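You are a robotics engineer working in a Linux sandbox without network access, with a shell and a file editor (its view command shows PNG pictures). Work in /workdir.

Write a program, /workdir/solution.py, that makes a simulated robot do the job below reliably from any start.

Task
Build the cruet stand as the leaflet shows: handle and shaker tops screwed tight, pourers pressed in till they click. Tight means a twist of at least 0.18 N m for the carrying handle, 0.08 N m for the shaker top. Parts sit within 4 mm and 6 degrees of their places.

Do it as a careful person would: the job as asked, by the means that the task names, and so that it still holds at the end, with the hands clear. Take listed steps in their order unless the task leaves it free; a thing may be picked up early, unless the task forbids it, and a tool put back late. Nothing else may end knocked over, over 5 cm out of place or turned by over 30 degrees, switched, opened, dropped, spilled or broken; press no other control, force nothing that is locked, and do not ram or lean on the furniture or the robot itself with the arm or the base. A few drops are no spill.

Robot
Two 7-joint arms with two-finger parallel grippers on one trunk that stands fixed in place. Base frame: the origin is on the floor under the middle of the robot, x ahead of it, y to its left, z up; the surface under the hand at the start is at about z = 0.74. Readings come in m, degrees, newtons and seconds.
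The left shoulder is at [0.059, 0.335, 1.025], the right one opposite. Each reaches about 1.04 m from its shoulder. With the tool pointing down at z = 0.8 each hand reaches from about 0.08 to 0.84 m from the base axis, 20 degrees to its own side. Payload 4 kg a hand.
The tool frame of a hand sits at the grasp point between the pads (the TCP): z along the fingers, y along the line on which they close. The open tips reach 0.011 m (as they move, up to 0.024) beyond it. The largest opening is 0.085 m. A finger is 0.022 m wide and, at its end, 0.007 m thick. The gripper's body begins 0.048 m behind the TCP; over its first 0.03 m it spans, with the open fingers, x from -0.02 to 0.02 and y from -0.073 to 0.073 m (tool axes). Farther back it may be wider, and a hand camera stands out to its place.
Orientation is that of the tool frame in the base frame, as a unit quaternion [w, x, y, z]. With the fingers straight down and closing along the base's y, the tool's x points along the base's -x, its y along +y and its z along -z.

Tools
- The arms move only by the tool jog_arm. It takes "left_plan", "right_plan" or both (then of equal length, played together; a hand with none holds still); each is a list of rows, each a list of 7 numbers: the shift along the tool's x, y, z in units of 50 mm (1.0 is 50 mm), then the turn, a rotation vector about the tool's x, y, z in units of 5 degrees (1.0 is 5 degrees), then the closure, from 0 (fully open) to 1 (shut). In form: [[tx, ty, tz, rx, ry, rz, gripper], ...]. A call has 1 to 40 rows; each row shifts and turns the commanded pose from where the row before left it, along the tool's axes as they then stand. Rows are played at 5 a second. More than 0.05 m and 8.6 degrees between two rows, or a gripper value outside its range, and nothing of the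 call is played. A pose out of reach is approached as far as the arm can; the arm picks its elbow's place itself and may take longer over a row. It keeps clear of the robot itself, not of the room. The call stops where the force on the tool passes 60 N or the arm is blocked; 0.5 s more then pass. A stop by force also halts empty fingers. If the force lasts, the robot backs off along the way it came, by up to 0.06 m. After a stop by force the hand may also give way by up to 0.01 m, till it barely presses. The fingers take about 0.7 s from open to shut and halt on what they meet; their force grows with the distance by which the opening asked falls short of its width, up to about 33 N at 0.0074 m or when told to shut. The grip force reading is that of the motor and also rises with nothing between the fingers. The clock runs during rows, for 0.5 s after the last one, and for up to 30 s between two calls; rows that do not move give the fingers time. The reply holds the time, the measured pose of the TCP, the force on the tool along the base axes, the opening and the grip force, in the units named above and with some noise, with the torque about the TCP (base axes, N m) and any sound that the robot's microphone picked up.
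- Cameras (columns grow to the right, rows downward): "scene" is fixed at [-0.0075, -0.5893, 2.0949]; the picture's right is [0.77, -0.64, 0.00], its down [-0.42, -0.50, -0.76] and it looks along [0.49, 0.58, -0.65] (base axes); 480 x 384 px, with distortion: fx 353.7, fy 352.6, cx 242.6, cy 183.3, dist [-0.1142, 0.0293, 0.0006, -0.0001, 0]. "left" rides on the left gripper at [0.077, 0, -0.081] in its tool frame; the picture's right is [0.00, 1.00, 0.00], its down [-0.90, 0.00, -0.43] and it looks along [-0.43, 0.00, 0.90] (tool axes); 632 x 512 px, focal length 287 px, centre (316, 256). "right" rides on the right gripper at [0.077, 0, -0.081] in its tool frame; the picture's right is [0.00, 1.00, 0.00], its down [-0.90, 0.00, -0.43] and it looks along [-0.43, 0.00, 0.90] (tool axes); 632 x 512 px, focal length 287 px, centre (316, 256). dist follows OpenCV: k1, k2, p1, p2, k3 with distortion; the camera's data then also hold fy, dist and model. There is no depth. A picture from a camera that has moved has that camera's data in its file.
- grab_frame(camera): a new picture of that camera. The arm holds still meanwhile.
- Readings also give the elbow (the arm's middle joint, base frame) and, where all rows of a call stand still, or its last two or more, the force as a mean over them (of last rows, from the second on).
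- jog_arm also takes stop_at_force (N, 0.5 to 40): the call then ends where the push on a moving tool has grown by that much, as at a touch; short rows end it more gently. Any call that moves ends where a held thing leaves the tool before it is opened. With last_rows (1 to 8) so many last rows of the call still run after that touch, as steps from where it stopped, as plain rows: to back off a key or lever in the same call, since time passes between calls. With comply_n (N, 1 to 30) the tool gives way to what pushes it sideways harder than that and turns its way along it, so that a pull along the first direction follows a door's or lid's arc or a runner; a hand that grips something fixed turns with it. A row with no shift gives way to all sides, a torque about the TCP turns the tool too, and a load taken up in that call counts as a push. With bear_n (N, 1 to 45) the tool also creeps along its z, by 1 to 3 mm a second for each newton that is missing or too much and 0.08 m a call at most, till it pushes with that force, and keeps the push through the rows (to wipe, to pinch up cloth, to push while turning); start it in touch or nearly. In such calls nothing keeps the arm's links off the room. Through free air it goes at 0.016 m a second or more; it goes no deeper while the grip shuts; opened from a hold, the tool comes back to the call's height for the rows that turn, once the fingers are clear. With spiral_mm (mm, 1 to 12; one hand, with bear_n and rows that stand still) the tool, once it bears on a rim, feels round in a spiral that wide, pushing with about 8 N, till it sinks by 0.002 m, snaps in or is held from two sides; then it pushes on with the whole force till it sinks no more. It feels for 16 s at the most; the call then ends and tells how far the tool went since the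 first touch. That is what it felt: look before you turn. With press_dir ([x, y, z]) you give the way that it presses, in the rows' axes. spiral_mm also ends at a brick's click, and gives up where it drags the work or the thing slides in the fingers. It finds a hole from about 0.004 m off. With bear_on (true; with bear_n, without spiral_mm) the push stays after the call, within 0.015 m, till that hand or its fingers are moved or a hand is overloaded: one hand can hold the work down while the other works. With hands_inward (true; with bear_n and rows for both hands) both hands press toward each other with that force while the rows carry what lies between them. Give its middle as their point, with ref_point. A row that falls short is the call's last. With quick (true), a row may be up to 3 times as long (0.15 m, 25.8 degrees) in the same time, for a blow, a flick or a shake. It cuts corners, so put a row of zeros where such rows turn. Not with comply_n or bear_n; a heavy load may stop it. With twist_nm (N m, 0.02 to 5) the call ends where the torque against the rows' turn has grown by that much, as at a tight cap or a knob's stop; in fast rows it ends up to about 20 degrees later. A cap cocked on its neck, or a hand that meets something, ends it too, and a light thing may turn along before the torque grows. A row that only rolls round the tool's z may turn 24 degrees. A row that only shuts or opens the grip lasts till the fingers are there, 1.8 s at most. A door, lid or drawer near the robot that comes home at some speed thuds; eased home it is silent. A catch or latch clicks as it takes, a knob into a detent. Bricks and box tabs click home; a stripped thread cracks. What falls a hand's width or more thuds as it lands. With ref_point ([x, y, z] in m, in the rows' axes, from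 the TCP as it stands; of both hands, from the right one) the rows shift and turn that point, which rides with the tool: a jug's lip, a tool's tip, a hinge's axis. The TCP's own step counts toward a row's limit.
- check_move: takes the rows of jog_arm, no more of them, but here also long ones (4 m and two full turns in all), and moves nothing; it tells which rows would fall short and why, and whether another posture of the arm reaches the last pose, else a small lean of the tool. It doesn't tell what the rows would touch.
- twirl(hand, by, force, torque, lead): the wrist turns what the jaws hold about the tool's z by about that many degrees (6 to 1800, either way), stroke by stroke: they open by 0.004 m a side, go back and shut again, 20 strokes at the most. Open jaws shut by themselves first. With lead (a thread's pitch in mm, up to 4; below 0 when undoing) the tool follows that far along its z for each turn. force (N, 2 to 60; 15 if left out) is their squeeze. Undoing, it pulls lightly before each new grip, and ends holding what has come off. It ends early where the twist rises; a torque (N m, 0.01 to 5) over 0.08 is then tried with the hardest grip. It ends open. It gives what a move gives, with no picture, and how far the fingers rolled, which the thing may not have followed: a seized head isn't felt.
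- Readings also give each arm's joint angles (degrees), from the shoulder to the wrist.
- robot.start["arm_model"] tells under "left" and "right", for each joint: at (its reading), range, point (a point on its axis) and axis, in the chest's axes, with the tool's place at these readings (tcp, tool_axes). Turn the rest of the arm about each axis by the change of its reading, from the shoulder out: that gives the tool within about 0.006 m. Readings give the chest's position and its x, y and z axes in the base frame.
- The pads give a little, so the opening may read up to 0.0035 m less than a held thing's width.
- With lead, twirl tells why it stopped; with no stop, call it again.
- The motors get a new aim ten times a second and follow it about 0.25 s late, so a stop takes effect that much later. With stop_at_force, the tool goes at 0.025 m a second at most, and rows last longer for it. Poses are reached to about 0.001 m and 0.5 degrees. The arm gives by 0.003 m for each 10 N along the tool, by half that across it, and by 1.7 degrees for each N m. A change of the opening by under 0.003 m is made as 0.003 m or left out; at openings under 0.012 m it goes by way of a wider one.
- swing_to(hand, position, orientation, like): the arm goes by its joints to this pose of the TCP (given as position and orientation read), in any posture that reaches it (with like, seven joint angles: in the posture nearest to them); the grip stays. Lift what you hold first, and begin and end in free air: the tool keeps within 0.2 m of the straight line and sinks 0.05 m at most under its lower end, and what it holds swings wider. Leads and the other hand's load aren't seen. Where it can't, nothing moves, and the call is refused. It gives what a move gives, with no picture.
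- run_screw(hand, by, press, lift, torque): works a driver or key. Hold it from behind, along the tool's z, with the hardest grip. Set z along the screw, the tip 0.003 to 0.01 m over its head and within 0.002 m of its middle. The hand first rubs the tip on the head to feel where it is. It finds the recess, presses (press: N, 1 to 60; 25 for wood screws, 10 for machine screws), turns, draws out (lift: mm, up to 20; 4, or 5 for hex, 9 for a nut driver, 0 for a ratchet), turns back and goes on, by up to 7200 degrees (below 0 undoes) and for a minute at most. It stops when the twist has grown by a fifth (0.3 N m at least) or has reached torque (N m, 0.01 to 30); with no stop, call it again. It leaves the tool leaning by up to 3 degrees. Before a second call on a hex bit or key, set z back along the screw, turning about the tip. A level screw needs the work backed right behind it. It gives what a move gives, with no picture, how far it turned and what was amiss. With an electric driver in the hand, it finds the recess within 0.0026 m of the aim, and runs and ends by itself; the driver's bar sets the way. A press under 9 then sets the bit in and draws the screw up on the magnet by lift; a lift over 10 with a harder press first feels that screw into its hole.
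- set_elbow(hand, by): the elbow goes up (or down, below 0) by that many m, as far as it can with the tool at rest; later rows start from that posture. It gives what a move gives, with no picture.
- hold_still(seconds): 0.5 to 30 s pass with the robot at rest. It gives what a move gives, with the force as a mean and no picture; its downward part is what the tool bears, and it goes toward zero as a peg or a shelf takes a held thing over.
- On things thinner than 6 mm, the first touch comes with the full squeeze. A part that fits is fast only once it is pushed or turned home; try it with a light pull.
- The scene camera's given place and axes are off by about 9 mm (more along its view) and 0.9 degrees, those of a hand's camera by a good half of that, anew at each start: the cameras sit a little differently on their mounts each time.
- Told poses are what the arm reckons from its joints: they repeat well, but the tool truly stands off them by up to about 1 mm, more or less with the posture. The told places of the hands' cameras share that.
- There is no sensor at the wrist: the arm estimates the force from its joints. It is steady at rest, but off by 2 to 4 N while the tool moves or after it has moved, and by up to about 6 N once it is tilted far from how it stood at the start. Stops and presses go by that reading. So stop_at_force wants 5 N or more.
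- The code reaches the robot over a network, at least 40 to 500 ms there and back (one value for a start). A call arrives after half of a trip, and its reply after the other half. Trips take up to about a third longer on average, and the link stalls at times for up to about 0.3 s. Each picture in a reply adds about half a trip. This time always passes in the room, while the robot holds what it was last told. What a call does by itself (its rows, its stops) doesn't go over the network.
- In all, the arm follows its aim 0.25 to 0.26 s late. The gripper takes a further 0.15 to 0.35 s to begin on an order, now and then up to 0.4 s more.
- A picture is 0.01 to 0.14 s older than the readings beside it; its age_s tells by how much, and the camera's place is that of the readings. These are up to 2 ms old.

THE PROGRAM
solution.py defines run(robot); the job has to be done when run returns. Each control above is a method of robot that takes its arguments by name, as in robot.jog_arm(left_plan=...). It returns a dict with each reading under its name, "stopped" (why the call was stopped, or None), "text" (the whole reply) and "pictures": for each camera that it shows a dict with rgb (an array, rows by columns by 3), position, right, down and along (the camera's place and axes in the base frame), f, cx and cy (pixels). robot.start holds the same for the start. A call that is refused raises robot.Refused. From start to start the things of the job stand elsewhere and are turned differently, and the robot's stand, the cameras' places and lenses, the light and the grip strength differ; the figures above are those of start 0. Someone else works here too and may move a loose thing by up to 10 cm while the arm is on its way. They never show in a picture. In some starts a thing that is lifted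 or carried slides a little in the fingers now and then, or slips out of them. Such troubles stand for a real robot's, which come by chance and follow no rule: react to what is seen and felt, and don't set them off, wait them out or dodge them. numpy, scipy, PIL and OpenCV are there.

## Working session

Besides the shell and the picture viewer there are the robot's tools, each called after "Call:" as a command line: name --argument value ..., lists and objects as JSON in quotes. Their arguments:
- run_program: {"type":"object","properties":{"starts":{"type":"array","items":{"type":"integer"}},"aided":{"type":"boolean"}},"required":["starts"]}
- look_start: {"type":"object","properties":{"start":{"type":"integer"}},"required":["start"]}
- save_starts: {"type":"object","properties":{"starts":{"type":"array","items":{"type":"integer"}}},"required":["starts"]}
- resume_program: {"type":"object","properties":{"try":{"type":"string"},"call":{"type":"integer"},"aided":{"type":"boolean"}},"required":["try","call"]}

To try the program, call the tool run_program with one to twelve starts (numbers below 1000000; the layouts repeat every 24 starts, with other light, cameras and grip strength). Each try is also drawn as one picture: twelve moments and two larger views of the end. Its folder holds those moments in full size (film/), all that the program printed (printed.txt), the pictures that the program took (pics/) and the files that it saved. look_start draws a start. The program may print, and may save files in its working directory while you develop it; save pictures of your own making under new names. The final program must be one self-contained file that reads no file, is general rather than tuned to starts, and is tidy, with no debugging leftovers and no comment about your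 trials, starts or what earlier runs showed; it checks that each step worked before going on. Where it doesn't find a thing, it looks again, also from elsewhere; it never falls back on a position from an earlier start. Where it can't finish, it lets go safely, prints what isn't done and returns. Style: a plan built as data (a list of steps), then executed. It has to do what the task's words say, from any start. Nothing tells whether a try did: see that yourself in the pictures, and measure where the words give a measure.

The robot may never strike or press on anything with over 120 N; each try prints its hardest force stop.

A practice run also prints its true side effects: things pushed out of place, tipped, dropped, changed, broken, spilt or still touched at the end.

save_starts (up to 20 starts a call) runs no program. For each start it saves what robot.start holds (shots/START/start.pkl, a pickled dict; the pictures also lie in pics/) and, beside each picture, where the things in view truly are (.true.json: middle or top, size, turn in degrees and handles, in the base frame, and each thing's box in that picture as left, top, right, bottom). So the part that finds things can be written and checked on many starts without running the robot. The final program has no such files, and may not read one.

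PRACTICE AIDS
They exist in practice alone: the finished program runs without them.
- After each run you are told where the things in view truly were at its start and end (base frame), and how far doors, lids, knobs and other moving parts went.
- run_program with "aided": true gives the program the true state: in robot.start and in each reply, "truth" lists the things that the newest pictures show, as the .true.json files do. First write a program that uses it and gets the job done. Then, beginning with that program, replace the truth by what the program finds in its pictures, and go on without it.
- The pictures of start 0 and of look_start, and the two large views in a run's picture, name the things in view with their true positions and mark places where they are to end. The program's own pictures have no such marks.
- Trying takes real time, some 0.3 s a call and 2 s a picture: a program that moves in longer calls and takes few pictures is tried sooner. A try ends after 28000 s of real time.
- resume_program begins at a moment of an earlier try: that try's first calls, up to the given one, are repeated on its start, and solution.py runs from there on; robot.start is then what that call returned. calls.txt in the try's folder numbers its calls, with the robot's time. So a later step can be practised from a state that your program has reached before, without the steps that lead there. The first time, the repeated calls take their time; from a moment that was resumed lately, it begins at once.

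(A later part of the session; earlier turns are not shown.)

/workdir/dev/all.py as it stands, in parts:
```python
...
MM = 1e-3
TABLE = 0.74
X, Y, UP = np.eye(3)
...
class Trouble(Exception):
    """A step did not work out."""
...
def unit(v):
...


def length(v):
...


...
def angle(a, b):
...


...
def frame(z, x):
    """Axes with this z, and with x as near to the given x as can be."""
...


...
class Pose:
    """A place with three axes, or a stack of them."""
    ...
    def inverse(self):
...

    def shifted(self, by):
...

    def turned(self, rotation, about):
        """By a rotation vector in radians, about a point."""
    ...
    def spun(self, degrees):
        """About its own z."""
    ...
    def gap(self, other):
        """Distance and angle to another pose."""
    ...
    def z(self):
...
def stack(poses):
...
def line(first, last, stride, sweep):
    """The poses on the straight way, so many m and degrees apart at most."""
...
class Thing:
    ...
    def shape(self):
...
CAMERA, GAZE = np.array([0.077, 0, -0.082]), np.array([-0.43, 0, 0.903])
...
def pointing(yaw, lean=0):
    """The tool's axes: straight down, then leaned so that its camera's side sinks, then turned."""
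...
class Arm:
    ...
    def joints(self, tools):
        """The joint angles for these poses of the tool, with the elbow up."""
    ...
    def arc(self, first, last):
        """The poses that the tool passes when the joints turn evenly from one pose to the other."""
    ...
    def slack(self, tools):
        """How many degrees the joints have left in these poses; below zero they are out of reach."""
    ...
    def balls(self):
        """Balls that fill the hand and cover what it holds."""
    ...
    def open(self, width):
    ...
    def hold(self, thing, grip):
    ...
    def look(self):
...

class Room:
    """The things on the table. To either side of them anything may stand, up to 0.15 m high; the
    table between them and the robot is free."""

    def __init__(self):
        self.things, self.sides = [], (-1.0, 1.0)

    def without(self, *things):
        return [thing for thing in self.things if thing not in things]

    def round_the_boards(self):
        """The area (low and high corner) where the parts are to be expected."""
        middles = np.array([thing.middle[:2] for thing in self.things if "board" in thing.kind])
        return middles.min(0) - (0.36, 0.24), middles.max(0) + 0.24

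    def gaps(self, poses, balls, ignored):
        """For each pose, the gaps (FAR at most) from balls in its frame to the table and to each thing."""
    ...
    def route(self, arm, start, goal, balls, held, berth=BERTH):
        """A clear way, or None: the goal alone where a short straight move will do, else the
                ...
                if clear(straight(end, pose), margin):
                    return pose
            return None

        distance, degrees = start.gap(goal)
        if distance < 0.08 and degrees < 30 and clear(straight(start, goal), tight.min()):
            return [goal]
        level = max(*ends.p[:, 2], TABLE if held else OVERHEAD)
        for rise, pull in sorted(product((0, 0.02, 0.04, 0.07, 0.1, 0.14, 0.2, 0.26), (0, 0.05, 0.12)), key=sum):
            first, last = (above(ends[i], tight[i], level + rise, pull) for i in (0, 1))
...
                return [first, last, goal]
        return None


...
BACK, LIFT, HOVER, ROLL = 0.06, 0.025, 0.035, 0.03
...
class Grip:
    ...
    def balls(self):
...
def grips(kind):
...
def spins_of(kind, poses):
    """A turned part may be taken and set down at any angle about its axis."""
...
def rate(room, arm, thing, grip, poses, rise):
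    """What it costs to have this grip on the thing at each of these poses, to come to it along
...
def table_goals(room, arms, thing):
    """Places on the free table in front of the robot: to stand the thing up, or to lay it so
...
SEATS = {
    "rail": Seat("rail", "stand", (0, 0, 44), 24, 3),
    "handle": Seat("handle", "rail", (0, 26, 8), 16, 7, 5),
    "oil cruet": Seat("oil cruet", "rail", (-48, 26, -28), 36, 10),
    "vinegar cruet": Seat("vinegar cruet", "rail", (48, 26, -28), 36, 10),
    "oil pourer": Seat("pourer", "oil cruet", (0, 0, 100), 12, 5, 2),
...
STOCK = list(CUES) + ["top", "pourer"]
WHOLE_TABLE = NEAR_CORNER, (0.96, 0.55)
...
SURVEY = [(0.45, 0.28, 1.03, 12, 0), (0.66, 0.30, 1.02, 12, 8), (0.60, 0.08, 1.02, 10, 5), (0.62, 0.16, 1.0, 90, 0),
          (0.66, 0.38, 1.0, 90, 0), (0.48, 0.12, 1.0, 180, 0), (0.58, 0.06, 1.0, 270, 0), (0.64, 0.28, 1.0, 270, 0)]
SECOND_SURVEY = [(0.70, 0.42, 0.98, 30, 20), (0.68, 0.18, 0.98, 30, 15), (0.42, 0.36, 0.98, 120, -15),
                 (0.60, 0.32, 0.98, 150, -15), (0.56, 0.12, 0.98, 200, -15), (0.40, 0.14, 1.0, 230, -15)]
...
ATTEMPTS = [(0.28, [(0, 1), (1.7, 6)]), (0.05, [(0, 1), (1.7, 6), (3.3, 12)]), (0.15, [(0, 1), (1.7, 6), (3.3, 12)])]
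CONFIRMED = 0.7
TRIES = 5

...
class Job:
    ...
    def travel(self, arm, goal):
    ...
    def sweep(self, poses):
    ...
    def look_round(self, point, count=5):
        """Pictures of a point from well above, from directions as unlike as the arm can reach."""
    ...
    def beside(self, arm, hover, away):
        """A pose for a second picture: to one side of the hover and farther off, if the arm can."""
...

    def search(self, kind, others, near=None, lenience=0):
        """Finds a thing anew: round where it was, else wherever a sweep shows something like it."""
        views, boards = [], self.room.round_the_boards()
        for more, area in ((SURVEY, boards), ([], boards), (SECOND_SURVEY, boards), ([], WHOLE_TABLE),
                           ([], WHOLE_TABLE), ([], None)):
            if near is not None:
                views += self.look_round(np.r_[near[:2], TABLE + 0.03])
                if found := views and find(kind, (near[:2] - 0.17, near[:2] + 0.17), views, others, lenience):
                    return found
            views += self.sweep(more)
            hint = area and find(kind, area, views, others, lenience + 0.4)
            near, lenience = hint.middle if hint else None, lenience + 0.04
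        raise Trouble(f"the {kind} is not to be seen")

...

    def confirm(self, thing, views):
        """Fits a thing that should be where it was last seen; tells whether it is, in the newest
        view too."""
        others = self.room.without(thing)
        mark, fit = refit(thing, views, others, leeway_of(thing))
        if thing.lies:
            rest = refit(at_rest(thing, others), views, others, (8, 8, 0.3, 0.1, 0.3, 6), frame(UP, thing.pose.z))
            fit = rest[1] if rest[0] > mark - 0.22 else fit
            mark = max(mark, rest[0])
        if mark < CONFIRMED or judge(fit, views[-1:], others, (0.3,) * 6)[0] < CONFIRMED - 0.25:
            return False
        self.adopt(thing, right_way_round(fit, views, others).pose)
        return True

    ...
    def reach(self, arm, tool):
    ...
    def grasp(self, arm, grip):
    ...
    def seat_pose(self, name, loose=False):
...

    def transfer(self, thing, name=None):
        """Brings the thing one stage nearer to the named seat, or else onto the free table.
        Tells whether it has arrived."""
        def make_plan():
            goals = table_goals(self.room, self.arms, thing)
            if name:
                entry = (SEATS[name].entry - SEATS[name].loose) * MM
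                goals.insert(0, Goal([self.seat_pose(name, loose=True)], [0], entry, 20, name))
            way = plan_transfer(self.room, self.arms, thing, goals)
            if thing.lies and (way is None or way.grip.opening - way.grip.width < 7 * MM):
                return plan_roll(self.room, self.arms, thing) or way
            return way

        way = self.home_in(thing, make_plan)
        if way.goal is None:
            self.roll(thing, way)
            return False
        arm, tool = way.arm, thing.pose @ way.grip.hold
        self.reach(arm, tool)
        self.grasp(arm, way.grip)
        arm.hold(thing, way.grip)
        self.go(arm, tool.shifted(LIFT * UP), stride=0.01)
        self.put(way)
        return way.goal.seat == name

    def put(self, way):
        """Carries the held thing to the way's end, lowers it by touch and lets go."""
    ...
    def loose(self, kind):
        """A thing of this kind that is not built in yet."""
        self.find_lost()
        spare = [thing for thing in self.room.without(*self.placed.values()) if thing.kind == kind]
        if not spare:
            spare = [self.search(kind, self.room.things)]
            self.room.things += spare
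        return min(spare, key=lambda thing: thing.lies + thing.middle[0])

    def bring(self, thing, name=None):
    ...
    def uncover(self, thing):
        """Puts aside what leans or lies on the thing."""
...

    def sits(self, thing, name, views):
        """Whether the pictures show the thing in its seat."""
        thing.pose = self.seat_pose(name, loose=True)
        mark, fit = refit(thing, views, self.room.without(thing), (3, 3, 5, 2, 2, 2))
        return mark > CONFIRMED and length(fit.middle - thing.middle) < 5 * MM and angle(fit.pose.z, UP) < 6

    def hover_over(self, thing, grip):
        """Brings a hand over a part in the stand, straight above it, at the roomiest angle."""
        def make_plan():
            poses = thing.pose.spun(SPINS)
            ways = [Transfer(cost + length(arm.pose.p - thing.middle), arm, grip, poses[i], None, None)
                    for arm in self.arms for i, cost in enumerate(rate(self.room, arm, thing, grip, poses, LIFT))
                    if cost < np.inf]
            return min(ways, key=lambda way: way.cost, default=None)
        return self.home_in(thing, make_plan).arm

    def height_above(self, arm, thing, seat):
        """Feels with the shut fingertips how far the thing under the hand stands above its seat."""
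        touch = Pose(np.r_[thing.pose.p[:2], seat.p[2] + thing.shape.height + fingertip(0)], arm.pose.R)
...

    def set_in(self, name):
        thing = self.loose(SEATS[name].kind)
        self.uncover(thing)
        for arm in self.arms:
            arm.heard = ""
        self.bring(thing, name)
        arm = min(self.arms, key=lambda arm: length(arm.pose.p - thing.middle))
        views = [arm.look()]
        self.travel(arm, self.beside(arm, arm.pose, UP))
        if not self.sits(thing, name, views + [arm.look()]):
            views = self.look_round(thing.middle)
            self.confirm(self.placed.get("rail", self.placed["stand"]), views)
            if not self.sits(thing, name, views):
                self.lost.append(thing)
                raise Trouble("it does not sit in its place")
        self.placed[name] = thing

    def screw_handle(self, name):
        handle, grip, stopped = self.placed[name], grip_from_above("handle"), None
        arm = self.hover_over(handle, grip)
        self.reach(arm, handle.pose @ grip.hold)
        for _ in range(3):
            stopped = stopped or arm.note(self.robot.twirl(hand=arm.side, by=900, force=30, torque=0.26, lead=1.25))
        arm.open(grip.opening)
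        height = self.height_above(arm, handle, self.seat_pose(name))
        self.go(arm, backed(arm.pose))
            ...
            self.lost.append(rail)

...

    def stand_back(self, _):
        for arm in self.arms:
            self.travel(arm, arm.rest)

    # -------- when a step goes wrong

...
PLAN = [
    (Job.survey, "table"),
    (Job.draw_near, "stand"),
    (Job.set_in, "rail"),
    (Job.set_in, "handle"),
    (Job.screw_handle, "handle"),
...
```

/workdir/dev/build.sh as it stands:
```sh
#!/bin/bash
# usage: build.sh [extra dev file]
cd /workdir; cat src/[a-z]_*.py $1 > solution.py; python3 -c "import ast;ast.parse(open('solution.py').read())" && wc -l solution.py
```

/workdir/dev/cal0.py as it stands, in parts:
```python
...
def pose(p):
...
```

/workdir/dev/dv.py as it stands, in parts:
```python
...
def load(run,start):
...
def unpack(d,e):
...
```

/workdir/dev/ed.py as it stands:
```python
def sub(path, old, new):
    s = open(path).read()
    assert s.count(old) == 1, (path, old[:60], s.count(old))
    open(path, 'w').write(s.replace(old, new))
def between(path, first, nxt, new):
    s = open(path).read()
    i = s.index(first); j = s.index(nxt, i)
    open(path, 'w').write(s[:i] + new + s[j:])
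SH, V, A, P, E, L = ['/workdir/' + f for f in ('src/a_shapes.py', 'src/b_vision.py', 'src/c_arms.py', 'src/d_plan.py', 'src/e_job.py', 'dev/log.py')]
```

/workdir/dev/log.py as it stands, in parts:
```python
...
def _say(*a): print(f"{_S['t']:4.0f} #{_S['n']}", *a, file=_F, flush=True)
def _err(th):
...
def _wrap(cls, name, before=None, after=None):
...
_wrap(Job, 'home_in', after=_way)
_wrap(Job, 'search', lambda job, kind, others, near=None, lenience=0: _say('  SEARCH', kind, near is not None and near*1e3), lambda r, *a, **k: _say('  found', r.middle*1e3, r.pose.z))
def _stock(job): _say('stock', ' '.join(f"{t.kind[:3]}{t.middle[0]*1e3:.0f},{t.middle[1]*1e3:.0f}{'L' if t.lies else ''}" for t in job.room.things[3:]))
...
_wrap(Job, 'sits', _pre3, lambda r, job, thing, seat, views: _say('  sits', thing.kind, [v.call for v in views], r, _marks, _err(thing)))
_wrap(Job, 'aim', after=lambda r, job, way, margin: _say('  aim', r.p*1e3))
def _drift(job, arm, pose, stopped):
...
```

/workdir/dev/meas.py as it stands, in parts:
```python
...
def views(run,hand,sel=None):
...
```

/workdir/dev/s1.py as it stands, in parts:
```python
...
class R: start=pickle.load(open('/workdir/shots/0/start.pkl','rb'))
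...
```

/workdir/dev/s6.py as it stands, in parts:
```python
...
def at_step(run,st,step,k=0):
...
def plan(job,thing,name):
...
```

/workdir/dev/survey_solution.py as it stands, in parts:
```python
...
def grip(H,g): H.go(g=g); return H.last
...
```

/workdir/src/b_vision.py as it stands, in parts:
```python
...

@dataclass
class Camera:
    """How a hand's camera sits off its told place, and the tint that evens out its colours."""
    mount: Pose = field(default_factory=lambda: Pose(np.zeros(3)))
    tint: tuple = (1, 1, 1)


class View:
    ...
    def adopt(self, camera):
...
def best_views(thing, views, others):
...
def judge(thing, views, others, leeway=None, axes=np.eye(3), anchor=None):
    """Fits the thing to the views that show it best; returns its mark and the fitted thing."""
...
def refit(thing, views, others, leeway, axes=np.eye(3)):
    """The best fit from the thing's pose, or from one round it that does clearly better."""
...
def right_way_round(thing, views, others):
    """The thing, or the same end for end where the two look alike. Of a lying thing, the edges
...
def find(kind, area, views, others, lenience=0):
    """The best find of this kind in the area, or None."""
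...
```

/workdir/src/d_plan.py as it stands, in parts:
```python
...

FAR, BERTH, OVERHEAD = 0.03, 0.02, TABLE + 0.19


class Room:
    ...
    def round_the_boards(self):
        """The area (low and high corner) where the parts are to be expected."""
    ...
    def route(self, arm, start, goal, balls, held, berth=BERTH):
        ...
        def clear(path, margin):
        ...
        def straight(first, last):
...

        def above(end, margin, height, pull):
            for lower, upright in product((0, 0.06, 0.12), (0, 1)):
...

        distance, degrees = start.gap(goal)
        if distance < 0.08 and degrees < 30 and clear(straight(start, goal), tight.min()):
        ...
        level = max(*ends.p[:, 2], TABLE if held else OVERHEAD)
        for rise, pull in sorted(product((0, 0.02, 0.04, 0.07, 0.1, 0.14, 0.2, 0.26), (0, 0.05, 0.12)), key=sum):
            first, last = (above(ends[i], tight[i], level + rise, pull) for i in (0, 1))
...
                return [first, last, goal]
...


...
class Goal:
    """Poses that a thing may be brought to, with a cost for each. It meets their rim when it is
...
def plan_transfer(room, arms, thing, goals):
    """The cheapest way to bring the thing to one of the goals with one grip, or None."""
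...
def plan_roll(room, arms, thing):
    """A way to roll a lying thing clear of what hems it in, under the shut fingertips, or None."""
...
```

```bash
cd /workdir/dev && python3 - <<'EOF'
from ed import *
sub(E,'''        if mark < CONFIRMED or judge(fit, views[-1:], others, (0.3,) * 6)[0] < CONFIRMED - 0.25:
            return False
''','''        newest = best_views(fit, views[-1:], others)
        if mark < CONFIRMED or newest and judge(fit, newest, others, (0.3,) * 6)[0] < CONFIRMED - 0.25:
            return False
''')
EOF
cat > p6.py <<'EOF'
from s6 import *
import time
W=pickle.load(open('/workdir/dev/worlds.pkl','rb'))
class RR(R): Refused=ValueError
def desc(w):
    if w.goal is None: return 'roll'
    a=w.start@w.grip.hold
    return f"{w.arm.side[0]}{w.grip.width*1e3:.0f}{'n' if w.grip.opening-w.grip.width<.007 else ''}a{w.grip.lean}l{angle(a.z,-UP):.0f}c{w.cost:.0f}{'S' if w.goal.seat else 'U' if w.end.z[2]>.9 else 'L'}"
def make(s,rng,k):
    job=Job(RR); room=job.room; room.things=[Thing(k_,Pose(p.copy(),R_.copy())) for k_,p,R_ in W[s][0]]
    for t in room.things:
        if t.kind=='red board' and t.pose.R[0,0]<0: t.pose=t.pose.spun(180)
        if isinstance(t.shape,Lathe): t.pose=Pose(t.pose.p,frame(t.pose.z,rng.normal(size=3)))
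        n=k*(3 if t.kind=='leaflet' else 1)
        t.pose=t.pose.shifted(rng.normal(size=3)*[1,1,t.lies]*MM*n)
        if t.lies: t.pose=t.pose.turned(rng.normal(size=3)*np.radians(1.5)*k,t.middle)
    ys=np.concatenate([(t.pose@t.shape.around)[:,1] for t in room.things]); room.sides=(ys.min()-.06,ys.max()+.06)
    return job
def simulate(job):
    log=[]
    def home_in(thing,make_plan):
        w=make_plan()
        if w is None: log.append(f'{thing.kind}:FAIL'); raise Trouble()
        log.append(f'{thing.kind[:3]}:{desc(w)}'); job.w=w; raise StopIteration
    job.home_in=home_in; tr=job.transfer
    def transfer(thing,name=None):
        try: tr(thing,name)
        except StopIteration: pass
        thing.pose=job.w.end
        return job.w.goal is not None and job.w.goal.seat==name
    job.transfer=transfer
    for action,name in PLAN:
        if action not in (Job.draw_near,Job.set_in): continue
        th=job.loose(name if name=='stand' else SEATS[name].kind)
        try: job.uncover(th); job.bring(th,None if name=='stand' else name)
        except Trouble as e: log.append('TROUBLE '+str(e))
        if name!='stand': th.pose=job.seat_pose(name)
        job.placed[name]=th
    return log
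if __name__=='__main__':
  for s in map(int,sys.argv[2:]):
    for seed in range(int(sys.argv[1])):
        t0=time.time(); log=simulate(make(s,np.random.default_rng(seed),1))
        print(s,seed,f'{time.time()-t0:.0f}s',*[l for l in log if not l.endswith('S') and not (l.endswith('U') and int(l.split('c')[-1][:-1])<7)],flush=True)
EOF
(timeout 560 python3 p6.py 3 0 1 2 3 4 5 6 7 8 9 10 11 > /tmp/ga.txt 2>&1 &) ; timeout 560 python3 p6.py 3 22 12 13 14 15 16 17 18 19 20 21 23 > /tmp/gb.txt 2>&1; sleep 10; cat /tmp/ga.txt /tmp/gb.txt
```

```text
0 0 10s han:l10a90l7c7L
0 1 12s han:l10a90l5c7L
0 2 13s han:l10a90l7c7L
1 0 16s han:l10a90l6c7L oil:r46a90l3c7L pou:roll pou:l21a90l1c8L sal:r33a90l1c8L
1 1 16s han:l10a90l4c7L oil:r46a90l2c7L pou:roll pou:roll pou:l21a90l1c7L sal:r33a90l8c8L
1 2 16s han:r10a60l34c7U oil:r46a90l5c7L pou:roll pou:roll pou:l21a90l1c7L sal:r33a90l5c8L
2 0 12s han:r30a45l50c7U
2 1 11s han:r30a45l51c8U
2 2 13s han:r30a45l52c7U pep:r33a90l4c8L
3 0 15s han:l10a90l5c7L sal:r33a90l2c8L
3 1 16s han:l10a90l8c7L sal:r33a90l7c8L
3 2 16s han:l10a90l4c7L sal:r33a90l4c8L
4 0 18s oil:r46a105l14c8L pou:roll pou:roll pou:roll pou:r21a90l15c9L pep:r33a90l4c8L
4 1 17s oil:r46a105l13c8L pou:roll pou:roll pou:r21a75l14c8L pou:roll pou:roll pou:l21a90l1c8L
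4 2 18s oil:r46a105l18c9L pou:roll pou:roll pou:roll pou:roll pou:r21a90l1c7L pep:r33a90l2c7L
5 0 18s han:l10a90l5c7L pou:roll pou:roll pou:l21a90l1c7L pou:roll pou:r21a90l15c9L
5 1 17s han:l10a105l17c7L pou:roll pou:roll pou:l21a90l2c7L pou:roll pou:roll pou:l21a90l0c8L
5 2 18s han:l10a90l6c7L pou:roll pou:l21a90l1c8L pou:roll pou:roll pou:l21a90l1c7L
6 0 16s oil:r46a90l1c7L pou:roll
6 1 15s oil:r46a90l2c7L pou:roll
6 2 16s oil:r46a90l4c7L pou:roll
7 0 13s vin:r46a90l4c7L sal:l33a45l46c7U
7 1 13s vin:r46a90l4c7L
7 2 13s vin:r46a90l7c8L
8 0 15s han:l10a90l5c7L pou:l21a90l2c7L sal:r33a90l2c8L
8 1 15s han:l10a90l2c7L pou:l21a90l5c8L sal:r33a90l5c8L
8 2 15s han:l10a90l6c8L sal:r33a90l5c8L
9 0 15s pou:roll pou:roll pou:l21a90l2c7L sal:r33a90l3c8L
9 1 15s pou:roll pou:roll pou:l21a90l1c7L sal:r33a90l5c8L
9 2 16s pou:roll pou:roll pou:l21a90l0c7L sal:r33a90l5c8L
10 0 15s han:l10a90l13c8L oil:r46a105l14c8L
10 1 15s han:l10a90l11c8L oil:r46a105l12c8L
10 2 15s han:l10a90l12c8L oil:r46a105l14c8L
11 0 15s oil:r46a90l1c7L vin:r46a90l11c9L pou:roll pou:l21a90l0c7L
22 0 14s han:l10a75l18c8L oil:r46a120l28c8L vin:r46a135l45c13L
22 1 14s han:l10a105l19c8L oil:r46a120l27c8L vin:r46a120l27c10L
22 2 14s han:l10a105l14c8L oil:r46a120l30c10L vin:r46a120l29c10L
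12 0 12s oil:r46a120l29c8L pou:l21a90l4c8L
12 1 13s oil:r46a120l28c8L pou:l21a90l5c8L
12 2 12s oil:r46a120l29c9L pou:l21a90l5c8L
13 0 13s pou:roll pou:l21a90l0c8L pou:roll pou:l21a90l2c8L
13 1 13s pou:roll pou:l21a90l15c9L pou:roll pou:roll pou:l21a90l0c7L
13 2 15s pou:roll pou:roll pou:l21a90l0c7L pou:roll pou:roll pou:l21a90l0c7L
14 0 15s han:r10a105l17c9L vin:r46a105l11c8L pou:roll pou:r21a90l15c9L
14 1 16s han:r10a105l23c9L vin:r46a105l13c8L pou:roll pou:roll pou:l21a90l2c7L
14 2 16s han:l10a90l13c9L vin:r46a105l13c8L pou:roll pou:roll pou:l21a90l1c7L
15 0 16s oil:r46a105l14c8L pou:roll pou:l21a90l2c7L
15 1 16s oil:r46a105l13c8L pou:roll pou:l21a90l1c8L
15 2 16s oil:r46a105l14c8L pou:roll pou:l21a90l0c8L
16 0 16s han:l10a90l0c7L pou:roll pou:roll pou:l21a90l2c7L
16 1 15s han:l10a90l6c7L pou:roll pou:l21a90l2c8L
16 2 15s han:l10a90l4c7L pou:roll pou:l21a90l15c8L
17 0 16s pou:roll pou:roll pou:l21a90l2c7L sal:r33a90l2c8L
17 1 14s pou:roll pou:roll pou:l21a90l0c7L sal:r33a90l5c8L
17 2 13s pou:roll pou:roll pou:l21a90l0c7L sal:r33a90l6c8L
18 0 14s han:l10a90l14c8L oil:r46a90l17c9L
18 1 15s han:l10a75l4c8L oil:r46a90l10c8L
18 2 14s han:l10a90l14c8L oil:r46a90l15c9L
19 0 14s han:l10a90l6c7L sal:r33a90l3c8L
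19 1 14s han:l10a90l8c7L sal:r33a90l5c8L
19 2 14s han:l10a90l3c7L sal:r33a90l4c8L
20 0 14s han:l30a60l34c7U pou:l21a90l10c8L sal:r33a90l10c8L
20 1 14s han:l30a60l36c7U pou:l21a75l15c8L sal:r33a90l5c8L
20 2 15s han:l10a90l6c7L pou:l21a75l16c8L sal:r33a90l3c8L
21 0 13s pou:roll pou:l21a90l15c9L
21 1 13s pou:roll pou:roll pou:l21a90l2c7L
21 2 13s pou:roll pou:l21a90l15c8L
23 0 13s oil:r46a105l14c8L pou:roll pou:l21a90l15c9L
23 1 12s oil:r46a105l12c8L pou:roll pou:l21a90l15c9L
23 2 13s oil:r46a105l14c8L pou:roll pou:l21a90l15c9L
```

```bash
cd /workdir/dev && cat > s11.py <<'EOF'
from p6 import *
job=at_step('030',70,('set_in','vinegar cruet')); th=job.loose('vinegar cruet'); print(th.middle*1e3, th.pose.z.round(2), plan(job,th,'vinegar cruet'))
allt=list(job.room.things)
for o in allt:
    if o is th or length(o.middle-th.middle)>.35: continue
    job.room.things=[t for t in allt if t is not o]; w=plan(job,th,'vinegar cruet'); print(o.kind,o.middle*1e3,w and desc(w))
job.room.things=allt
for arm in job.arms:
  for g in grips(th.kind):
    c=rate(job.room,arm,th,g,spins_of(th.kind,[th.pose]),LIFT)
    if c.min()<np.inf: print(arm.side,g.lean,g.hold.p*1e3,c.min())
EOF
python3 s11.py
```

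```text
[898.7 -59.  761.5] [ 1. -0. -0.] None
white board [ 699.7 -149.1  748.3] None
leaflet [949.9 172.9 873.7] r46a135l45c9L
pot [610.4 -82.1 781.2] None
pepper shaker [720.8 -79.9 781.4] r46a120l30c10L
salt shaker [ 700.  -214.4  781.7] r46na120l30c11L
top [ 637.9 -132.   757. ] None
top [ 756.4 -200.3  757. ] None
right 120 [10.3  0.   7.1] 1.596898062905835
right 120 [10.3  0.   7.1] 1.596898062905835
```

```bash
cd /workdir/dev && grep -n "class Room" -A8 ../src/*.py | head -12; python3 - <<'EOF'
from ed import *
f=A if 'class Room' in open(A).read() else P
sub(f,'''class Room:
    """The things on the table. To either side of them anything may stand, up to 0.15 m high; the
    table between them and the robot is free."""

    def __init__(self):
        self.things, self.sides = [], (-1.0, 1.0)
''','''@dataclass
class Room:
    """The things on the table. To either side of them anything may stand, up to 0.15 m high; the
    table between them and the robot is free."""
    things: list = field(default_factory=list)
    sides: tuple = (-1.0, 1.0)
''')
sub(f,'0.14, 0.2, 0.26), (0, 0.05, 0.12)','0.14, 0.2, 0.26), (0, 0.05, 0.12, 0.2)')
EOF
python3 s11.py | head -1
```

```text
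../src/d_plan.py:8:class Room:
../src/d_plan.py-9-    """The things on the table. To either side of them anything may stand, up to 0.15 m high; the
../src/d_plan.py-10-    table between them and the robot is free."""
../src/d_plan.py-11-
../src/d_plan.py-12-    def __init__(self):
../src/d_plan.py-13-        self.things, self.sides = [], (-1.0, 1.0)
../src/d_plan.py-14-
../src/d_plan.py-15-    def without(self, *things):
../src/d_plan.py-16-        return [thing for thing in self.things if thing not in things]
[898.7 -59.  761.5] [ 1. -0. -0.] None
```

```bash
cd /workdir/dev && cat > s12.py <<'EOF'
from p6 import *
job=at_step('030',70,('set_in','vinegar cruet')); th=job.loose('vinegar cruet'); room=job.room; arm=job.arms[1]
for g in grips(th.kind):
    st=spins_of(th.kind,[th.pose]); c=rate(room,arm,th,g,st,LIFT)
    if c.min()<np.inf:
        s=st[c.argmin()]; tool=s@g.hold; print(g.lean,g.opening,tool.p*1e3,tool.z.round(2),tool.R[:,0].round(2),arm.slack(tool),arm.slack(tool.shifted(LIFT*UP)))
        for goal in table_goals(room,job.arms,th):
            e=spins_of(th.kind,goal.poses); print('  ',goal.lean,rate(room,arm,th,g,e,HOVER).min())
        points = g.hold.inverse() @ th.shape.around[::20]; balls = np.vstack([g.balls, np.c_[points, np.zeros(len(points))]])
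        a=tool.shifted(LIFT*UP); print(room.gaps(stack([a]),balls,th)*1e3,[t.kind[:3] for t in room.without(th)])
        for rise,pull in ((.1,0),(.1,.05),(.1,.12),(.2,.12),(.2,.2)):
          for up in (0,1):
            b=a.turned(up*np.cross(a.z,-UP),a.p).shifted(rise*UP+pull*unit((arm.shoulder-a.p)*[1,1,0])); path=stack([a,line(a,b,.015,5)])
            print(rise,pull,up,arm.slack(path).min().round(1),(room.gaps(path,balls,th).min()*1e3).round(1))
EOF
python3 s12.py
```

```text
120 0.056 [849.9 -58.3 772.1] [ 0.5 -0.  -0.9] [ 0.9 -0.   0.5] 18.964561498022654 18.453479402216594
   65 inf
   180 1.2227425317871132
[[23.6 30.  28.9  7.7 30.  30.  30.  30.  30.  30.  30.  30.  30.  30.  30. ]] ['red', 'whi', 'lea', 'rai', 'sta', 'oil', 'pot', 'pep', 'sal', 'han', 'top', 'pou', 'top', 'pou']
0.1 0 0 11.2 1.9
0.1 0 1 -18.0 1.4
0.1 0.05 0 18.5 3.3
0.1 0.05 1 -18.0 3.3
0.1 0.12 0 18.5 5.3
0.1 0.12 1 -18.0 5.1
0.2 0.12 0 18.5 3.8
0.2 0.12 1 -18.0 3.8
0.2 0.2 0 18.5 5.3
0.2 0.2 1 18.5 5.1
120 0.051000000000000004 [849.9 -58.3 772.1] [ 0.5 -0.  -0.9] [ 0.9 -0.   0.5] 18.964561498022654 18.453479402216594
   65 inf
   180 1.2227425317871132
[[23.6 30.  28.9  7.7 30.  30.  30.  30.  30.  30.  30.  30.  30.  30.  30. ]] ['red', 'whi', 'lea', 'rai', 'sta', 'oil', 'pot', 'pep', 'sal', 'han', 'top', 'pou', 'top', 'pou']
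0.1 0 0 11.2 1.9
0.1 0 1 -18.0 1.4
0.1 0.05 0 18.5 3.3
0.1 0.05 1 -18.0 3.3
0.1 0.12 0 18.5 5.3
0.1 0.12 1 -18.0 5.1
0.2 0.12 0 18.5 3.8
0.2 0.12 1 -18.0 3.8
0.2 0.2 0 18.5 5.3
0.2 0.2 1 18.5 5.1
```

```bash
cd /workdir/dev && cat > s12.py <<'EOF'
from p6 import *
job=at_step('030',70,('set_in','vinegar cruet')); th=job.loose('vinegar cruet'); room=job.room; arm=job.arms[1]
for g in grips(th.kind):
    st=spins_of(th.kind,[th.pose]); c=rate(room,arm,th,g,st,LIFT)
    if c.min()<np.inf:
        s=st[c.argmin()]; tool=s@g.hold
        goal=table_goals(room,job.arms,th)[-1]
        e=spins_of(th.kind,goal.poses); cc=rate(room,arm,th,g,e,HOVER)+np.repeat(goal.costs,24)
        points = g.hold.inverse() @ th.shape.around[::20]; balls = np.vstack([g.balls, np.c_[points, np.zeros(len(points))]])
        a=tool.shifted(LIFT*UP)
        for i in np.argsort(cc)[:8]:
            b=(e[i]@g.hold).shifted(HOVER*UP); r=room.route(arm,a,b,balls,th); print(cc[i].round(1),b.p*1e3,arm.joints(a).round(),arm.joints(b).round(),r and [x.p*1e3 for x in r])
        i=np.argmin(cc); b=(e[i]@g.hold).shifted(HOVER*UP)
        for rise,pull in ((.1,.12),(.14,.12),(.2,.12),(.2,.2),(.26,.2)):
            f,l=(x.shifted((a.p[2]+rise-x.p[2])*UP+pull*unit((arm.shoulder-x.p)*[1,1,0])) for x in(a,b)); arc=arm.arc(f,l)
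            print(rise,pull,arm.slack(arc).min(),arc.p[:,0].min()*1e3,room.gaps(arc,balls,th).min(0)*1e3)
        break
EOF
python3 s12.py
```

```text
6.8 [ 420.  -288.9  808.3] [ 24.  71.   0.  36.  16.  46. -33.] [-17.  37.   0. 119. -45.  43. 145.] None
7.1 [ 420.  -368.9  808.3] [ 24.  71.   0.  36.  16.  46. -33.] [-28.  39.   0. 114. -36.  49. 147.] None
7.2 [ 350.  -288.9  808.3] [ 24.  71.   0.  36.  16.  46. -33.] [-20.  33.   0. 132. -50.  38. 156.] None
7.3 [ 350.  -368.9  808.3] [ 24.  71.   0.  36.  16.  46. -33.] [-33.  35.   0. 125. -37.  44. 155.] None
7.7 [ 422.7 -288.9  807.9] [ 24.  71.   0.  36.  16.  46. -33.] [-14.  43.   0. 106. -31.  57. 123.] None
7.9 [ 352.7 -288.9  807.9] [ 24.  71.   0.  36.  16.  46. -33.] [-17.  38.   0. 119. -33.  51. 130.] None
8.0 [ 352.7 -368.9  807.9] [ 24.  71.   0.  36.  16.  46. -33.] [-27.  40.   0. 114. -24.  56. 132.] None
inf [ 422.7 -368.9  807.9] [ 24.  71.   0.  36.  16.  46. -33.] [-23.  45.   0. 101. -25.  63. 126.] None
0.1 0.12 4.575511880355549 300.9457355574591 [18.8 30.  30.  30.  30.  30.  30.  30.  30.   2.1 30.  30.  30.  30.  30. ]
0.14 0.12 8.277137427256946 300.94573555765504 [30. 30. 30. 30. 30. 30. 30. 30. 30. 30. 30. 30. 30. 30. 30.]
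0.2 0.12 15.050744331986053 300.9457355579954 [30. 30. 30. 30. 30. 30. 30. 30. 30. 30. 30. 30. 30. 30. 30.]
0.2 0.2 -9.474582664554253 221.57622524613504 [30. 30. 30. 30. 30. 30. 30. 30. 30. 30. 30. 30. 30. 30. 30.]
0.26 0.2 -9.47458266447019 221.57622524656057 [30. 30. 30. 30. 30. 30. 30. 30. 30. 30. 30. 30. 30. 30. 30.]
```

```bash
cd /workdir/dev && python3 - <<'EOF'
from ed import *
between(P,'        def above(end, margin','        distance, degrees = start.gap(goal)','''        @cache
        def above(i, height, pull):
            end = ends[i]
            for lower, upright in product((0, 0.06, 0.12), (0, 1)):
                shift = max(height - lower - end.p[2], 0) * UP + pull * unit((arm.shoulder - end.p) * [1, 1, 0])
                pose = end.turned(upright * np.cross(end.z, -UP), end.p).shifted(shift)
                if clear(straight(end, pose), tight[i]):
                    return pose
            return None

''')
between(P,'        for rise, pull in sorted(','            if first and last','''        for rise, *pulls in sorted(product(RISES, PULLS, PULLS), key=sum):
            first, last = (above(i, level + rise, pull) for i, pull in enumerate(pulls))
''')
sub(P,'''FAR, BERTH, OVERHEAD = 0.03, 0.02, TABLE + 0.19
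''','''FAR, BERTH, OVERHEAD = 0.03, 0.02, TABLE + 0.19
RISES, PULLS = (0, 0.02, 0.04, 0.07, 0.1, 0.14, 0.2, 0.26), (0, 0.05, 0.12)
''')
# obstacle fallback, neighbour check, reach failure
between(E,'    def transfer(self','        way = self.home_in(thing, make_plan)','''    def plan(self, thing, name=None):
        """A way to the named seat, else onto the free table, else to roll the thing free; or None."""
        goals = table_goals(self.room, self.arms, thing)
        if name:
            entry = (SEATS[name].entry - SEATS[name].loose) * MM
            goals.insert(0, Goal([self.seat_pose(name, loose=True)], [0], entry, 20, name))
        way = plan_transfer(self.room, self.arms, thing, goals)
        if thing.lies and (way is None or way.grip.opening - way.grip.width < 7 * MM):
            return plan_roll(self.room, self.arms, thing) or way
        return way

    def neighbours(self, point, within):
        """The loose small parts round a point, the nearest first."""
        ranged = sorted(self.room.without(*self.placed.values()), key=lambda thing: length(thing.middle - point))
        return [thing for thing in ranged if isinstance(thing.shape, Lathe) and length(thing.middle - point) < within]

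    def obstacle(self, thing):
        """A neighbour that can be put aside to let the hands at the thing, or None."""
        def helps(other):
            room = Room(self.room.without(other), self.room.sides)
            return plan_transfer(room, self.arms, thing, table_goals(room, self.arms, thing))

        movable = [other for other in self.neighbours(thing.middle, 0.25)[:6] if other is not thing and self.plan(other)]
        close = [other for other in movable if length(other.middle - thing.middle) < 0.1]
        return next(filter(helps, movable), close[0] if close else None)

    def transfer(self, thing, name=None):
        """Brings the thing one stage nearer to the named seat, or else onto the free table.
        Tells whether it has arrived."""
        def make_plan():
            for _ in range(3):
                if (way := self.plan(thing, name)) or not (other := self.obstacle(thing)):
                    return way
                self.bring(other)
            return None

''')
sub(E,'''        self.reach(arm, tool)
        self.grasp(arm, way.grip)
        arm.hold(thing, way.grip)
''','''        try:
            self.reach(arm, tool)
            self.grasp(arm, way.grip)
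        except Trouble:
            self.lost.append(thing)
            raise
        arm.hold(thing, way.grip)
''')
between(E,'    def search(self','    def confirm(self','''    def search(self, kind, ignored=(), near=None, lenience=0):
        """Finds a thing anew: round where it was, else wherever a sweep shows something like it.
        Neighbours that turn out to have been knocked count as lost."""
        views, boards = [], self.room.round_the_boards()
        for more, area in ((SURVEY, boards), ([], boards), (SECOND_SURVEY, boards), ([], WHOLE_TABLE),
                           ([], WHOLE_TABLE), ([], None)):
            if near is not None:
                close = self.look_round(np.r_[near[:2], TABLE + 0.03])
                self.lost += [thing for thing in self.neighbours(np.r_[near[:2], TABLE], 0.13)
                              if thing not in self.lost and self.missing(thing, close)]
                views += close
                others = self.room.without(*self.lost, *ignored)
                if found := views and find(kind, (near[:2] - 0.17, near[:2] + 0.17), views, others, lenience):
                    return found
            views += self.sweep(more)
            hint = area and find(kind, area, views, self.room.without(*self.lost, *ignored), lenience + 0.4)
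            near, lenience = hint.middle if hint else None, lenience + 0.04
        raise Trouble(f"the {kind} is not to be seen")

    def missing(self, thing, views):
        """Whether the views show the thing's place, and the thing not in it."""
        others = self.room.without(thing, *self.lost)
        return len(best_views(thing, views, others)) > 1 and judge(thing, views, others)[0] < CONFIRMED - 0.1

    def find_lost(self):
        """Finds what has fallen or been moved; the stand is found with all that sits in it."""
        for _ in range(len(STOCK)):
            if not self.lost:
                return
            thing, built, lenience = self.lost[0], [], 0
            if thing in self.placed.values():
                built, lenience = list(self.placed.values()), 0.4
            sought = built[:2][-1] if built else thing
            self.adopt(sought, self.search(sought.kind, built, sought.middle, lenience).pose)
            self.lost = [other for other in self.lost if other is not thing]

''')
sub(E,"spare = [self.search(kind, self.room.things)]","spare = [self.search(kind)]")
sub(L,"lambda job, kind, others, near=None, lenience=0: _say('  SEARCH'","lambda job, kind, others=(), near=None, lenience=0: _say('  SEARCH'")
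sub(L,"_wrap(Job, 'aim',","_wrap(Job, 'missing', lambda *a: _marks.clear(), lambda r, job, thing, views: _say('  missing', thing.kind, r, _marks, _err(thing)))\n_wrap(Job, 'obstacle', after=lambda r, job, thing: _say('  OBSTACLE', r and r.kind))\n_wrap(Job, 'aim',")
EOF
python3 s11.py | head -1; sed -n '/def route/,/^# ---/p' ../src/d_plan.py
```

```text
[898.7 -59.  761.5] [ 1. -0. -0.] Transfer(cost=np.float64(10.32840307874186), arm=<S.Arm object at 0x7fa02ec27c50>, grip=Grip(hold=Pose(p=array([0., 0., 0.]), R=array([[ 0.5,  0. , -0.9],
    def route(self, arm, start, goal, balls, held, berth=BERTH):
        """A clear way, or None: the goal alone where a short straight move will do, else the
        poses to go straight up to, to swing across to, and to go straight down to. What is
        carried stays over the table."""
        ends = stack([start, goal])
        tight = np.minimum(self.gaps(ends, balls, held).min(1), 0.012) - 3 * MM
        nearest = min(ends.p[:, 0].min() - 0.02, 0.34) if held else 0

        def clear(path, margin):
            slack = arm.slack(path)
            return (slack.min() > min(slack[0], 0) - 3 and slack[-1] > -3 and path.p[:, 0].min() > nearest
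                    and abs(np.diff(arm.joints(path), axis=0)).max() < 30
                    and self.gaps(path, balls, held).min() > margin)

        def straight(first, last):
            return stack([first, line(first, last, 0.015, 5)])

        @cache
        def above(i, height, pull):
            end = ends[i]
            for lower, upright in product((0, 0.06, 0.12), (0, 1)):
                shift = max(height - lower - end.p[2], 0) * UP + pull * unit((arm.shoulder - end.p) * [1, 1, 0])
                pose = end.turned(upright * np.cross(end.z, -UP), end.p).shifted(shift)
                if clear(straight(end, pose), tight[i]):
                    return pose
            return None

        distance, degrees = start.gap(goal)
        if distance < 0.08 and degrees < 30 and clear(straight(start, goal), tight.min()):
            return [goal]
        level = max(*ends.p[:, 2], TABLE if held else OVERHEAD)
        for rise, *pulls in sorted(product(RISES, PULLS, PULLS), key=sum):
            first, last = (above(i, level + rise, pull) for i, pull in enumerate(pulls))
            if first and last and clear(arm.arc(first, last), berth):
                return [first, last, goal]
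        return None


# ---------------------------------------------------------------- grips
```

```bash
cd /workdir/dev && cat > s13.py <<'EOF'
from p6 import *
out={}
for d in sorted(glob.glob('/workdir/runs/030_start*'))[int(sys.argv[1])::2]:
    D=pickle.load(open(d+'/dump.pkl','rb')); step=None
    for e in D:
        if e['tag']=='step': step=e; continue
        names=[]
        if e['tag']=='sits': names={'oil cruet':['oil pourer','vinegar cruet'],'vinegar cruet':['vinegar pourer','salt shaker'],'salt shaker':['salt top','toothpick pot'],'pepper shaker':['pepper top'],'rail':['handle']}.get(step['step'][1],[])
        if e['tag']=='confirm' and step['step'][0]=='screw_handle' and len(e['views'])==3: names=['oil cruet','vinegar cruet','salt shaker','pepper shaker','toothpick pot']
        if not names: continue
        things,th,views=unpack(d,e); job=Job(RR); job.room.things=things; job.placed={k:things[i] for k,i in step['placed'].items()}
        if e['tag']=='sits': th.pose=job.seat_pose(step['step'][1]); job.placed[step['step'][1]]=th
        for n in names:
            t=[x for x in things if x.kind==SEATS[n].kind and x not in job.placed.values()][0]; p=t.pose
            t.pose=job.seat_pose(n,loose=True); m,fit=refit(t,views,job.room.without(t),(3,3,5,2,2,2))
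            out.setdefault(n,[]).append(round(float(m),2)); t.pose=p
print(out)
EOF
(python3 s13.py 0 &  python3 s13.py 1; wait); cat ../runs/030_start*/log.txt | grep sits | awk '{k=$4; if ($5=="cruet"||$5=="shaker") k=$4" "$5; print k, $0}' | sed 's/^\([a-z ]*\) .*\(True\|False\) \[\([0-9.-]*\), \([0-9.-]*\)\].*/\1 \2 \3/' | sort | awk '{k=$1; a[k]=a[k]" "$NF} END{for(k in a) print k,a[k]}'
```

```text
{'handle': [-0.07, -0.05, 0.17, -0.16], 'oil cruet': [-0.16, -0.27, -0.18, -0.1], 'vinegar cruet': [-0.17, -0.19, -0.37, -0.18, -0.33, -0.3, -0.28, 0.0], 'salt shaker': [-0.15, -0.08, -0.24, 0.12, -0.18, -0.2, -0.21, 0.18], 'pepper shaker': [-0.02, 0.11, 0.06, 0.05], 'toothpick pot': [-0.0, 0.12, -0.09, 0.19, -0.0, 0.24, -0.02, 0.38], 'oil pourer': [0.17, -0.01, 0.12, 0.3], 'vinegar pourer': [0.16, 0.1, 0.2, 0.32], 'salt top': [0.59, 0.8, 0.7, 0.5], 'pepper top': [0.56, 0.72, 0.45, 0.42]}
{'handle': [-0.0, -0.12, 0.11, -0.2], 'oil cruet': [-0.19, -0.19, -0.17, -0.29], 'vinegar cruet': [-0.29, 0.0, -0.32, -0.28, -0.37, 0.0, -0.27, -0.27], 'salt shaker': [-0.21, -0.18, -0.25, 0.04, -0.13, -0.14, -0.13, -0.19], 'pepper shaker': [-0.01, 0.0, 0.0, -0.1], 'toothpick pot': [-0.03, 0.38, -0.02, 0.17, -0.09, 0.31, -0.01, 0.25], 'oil pourer': [0.13, 0.15, 0.19, 0.1], 'vinegar pourer': [0.06, -0.05, 0.07, 0.17], 'salt top': [0.7, 0.7, 0.64, 0.66], 'pepper top': [0.47, 0.53, 0.49, 0.71]}
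oil  1.22 1.27 1.32 1.44 1.46 1.49 1.59 1.62
rail  1.65 1.67 1.68 1.71 1.72 1.73 1.75 1.78
vinegar  1.32 1.36 1.37 1.39 1.39 1.45 1.45 1.46
pot  1.15 1.19 1.19 1.2 1.2 1.28 1.3 1.37
salt  1.42 1.47 1.3 1.52 1.52 1.65 1.65 1.72
top  1.3 1.42 1.43 1.47 1.49 1.53 1.53 1.53 1.53 1.58 1.6 1.61 1.62 1.63 1.66 1.71
pepper  1.17 1.19 1.22 1.28 1.32 1.39 1.39 1.4
pourer  1.2 1.29 1.31 1.31 1.32 1.4 1.45 1.47 1.07 1.07 1.24 1.31 1.32 1.44 1.47 1.53
handle  1.18 1.26 1.26 1.27 1.27 1.34 1.35 1.37
```

```bash
cd /workdir/dev && python3 - <<'EOF'
from ed import *
between(E,'    def sits(self','    def hover_over(','''    def sits(self, thing, name, views):
        """Whether the pictures show the thing in its seat; if so it counts as built in."""
        seated, others = Thing(thing.kind, self.seat_pose(name, loose=True)), self.room.without(thing)
        mark, fit = refit(seated, views, others, (3, 3, 5, 2, 2, 2))
        fit = right_way_round(fit, views, others)
        if mark < SEATED or length(fit.middle - seated.middle) > 5 * MM or angle(fit.pose.z, UP) > 6:
            return False
        thing.pose, self.placed[name] = seated.pose, thing
        self.lost = [other for other in self.lost if other is not thing]
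        return True

    def found_seated(self, thing, name):
        """Looks from all sides whether the thing is in its seat."""
        views = self.look_round(self.seat_pose(name) @ thing.shape.middle)
        self.confirm(self.placed.get("rail", self.placed["stand"]), views)
        return self.sits(thing, name, views)

''')
between(E,'    def set_in(self','    def screw_handle(','''    def set_in(self, name):
        kind, seat = SEATS[name].kind, self.seat_pose(name)
        fallen = [thing for thing in self.lost if thing.kind == kind and length((thing.middle - seat.p)[:2]) < 0.1]
        if fallen and fallen[0] not in self.placed.values() and self.found_seated(fallen[0], name):
            return
        thing = self.loose(kind)
        self.uncover(thing)
        for arm in self.arms:
            arm.heard = ""
        self.bring(thing, name)
        arm = min(self.arms, key=lambda arm: length(arm.pose.p - thing.middle))
        views = [arm.look()]
        self.travel(arm, self.beside(arm, arm.pose, UP))
        if not self.sits(thing, name, views + [arm.look()]) and not self.found_seated(thing, name):
            self.lost.append(thing)
            raise Trouble("it does not sit in its place")

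''')
sub(E,"CONFIRMED = 0.7\n","CONFIRMED, SEATED = 0.7, 0.9\n")
between(E,'    def stand_back(self','    # -------- when a step goes wrong','''    def stand_back(self, _):
        """Takes both hands high and out to the sides, the right one with the work in view."""
        self.travel(self.arms[1], Pose(np.array([0.42, -0.36, 1.08]), pointing(90, 15)))

''')
EOF
python3 - <<'EOF'
import sys; sys.path.insert(0,'/workdir/dev')
from p6 import *
job=at_step('030',70,('set_in','toothpick pot')); arm=job.arms[1]; g=Pose(np.array([0.42, -0.36, 1.08]), pointing(90, 15))
print(arm.slack(g),arm.joints(g)); 
cam=g@CAMERA; print(cam, angle(g.R@GAZE,np.array([.42,0,.8])-cam), g.R@GAZE)
for s in (arm.rest, Pose(np.array([.42,.03,.93]),pointing(100)), Pose(np.array([.42,.03,.93]),pointing(-100))):
    print(arm.slack(s), job.room.route(arm,s,g,arm.balls(),None) is not None)
EOF
```

```text
28.84219863852195 [-16.2   9.5   0.   91.8 -14.5  83.2 -71.5]
[ 0.4 -0.5  1.1] 12.862251482818486 [ 0.   0.6 -0.8]
26.486234500550125 True
39.82666346208327 True
39.82666346208327 True
```

```bash
cd /workdir && dev/build.sh dev/log.py && python3 -m pyflakes solution.py 2>/dev/null | head; cd dev && python3 p6.py 1 22 4
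```

```text
1902 solution.py
22 0 19s han:l10a75l18c8L oil:r46a120l28c8L vin:r46a135l45c13L
4 0 18s oil:r46a105l14c8L pou:roll pou:roll pou:roll pou:r21a90l15c9L pep:r33a90l4c8L
```

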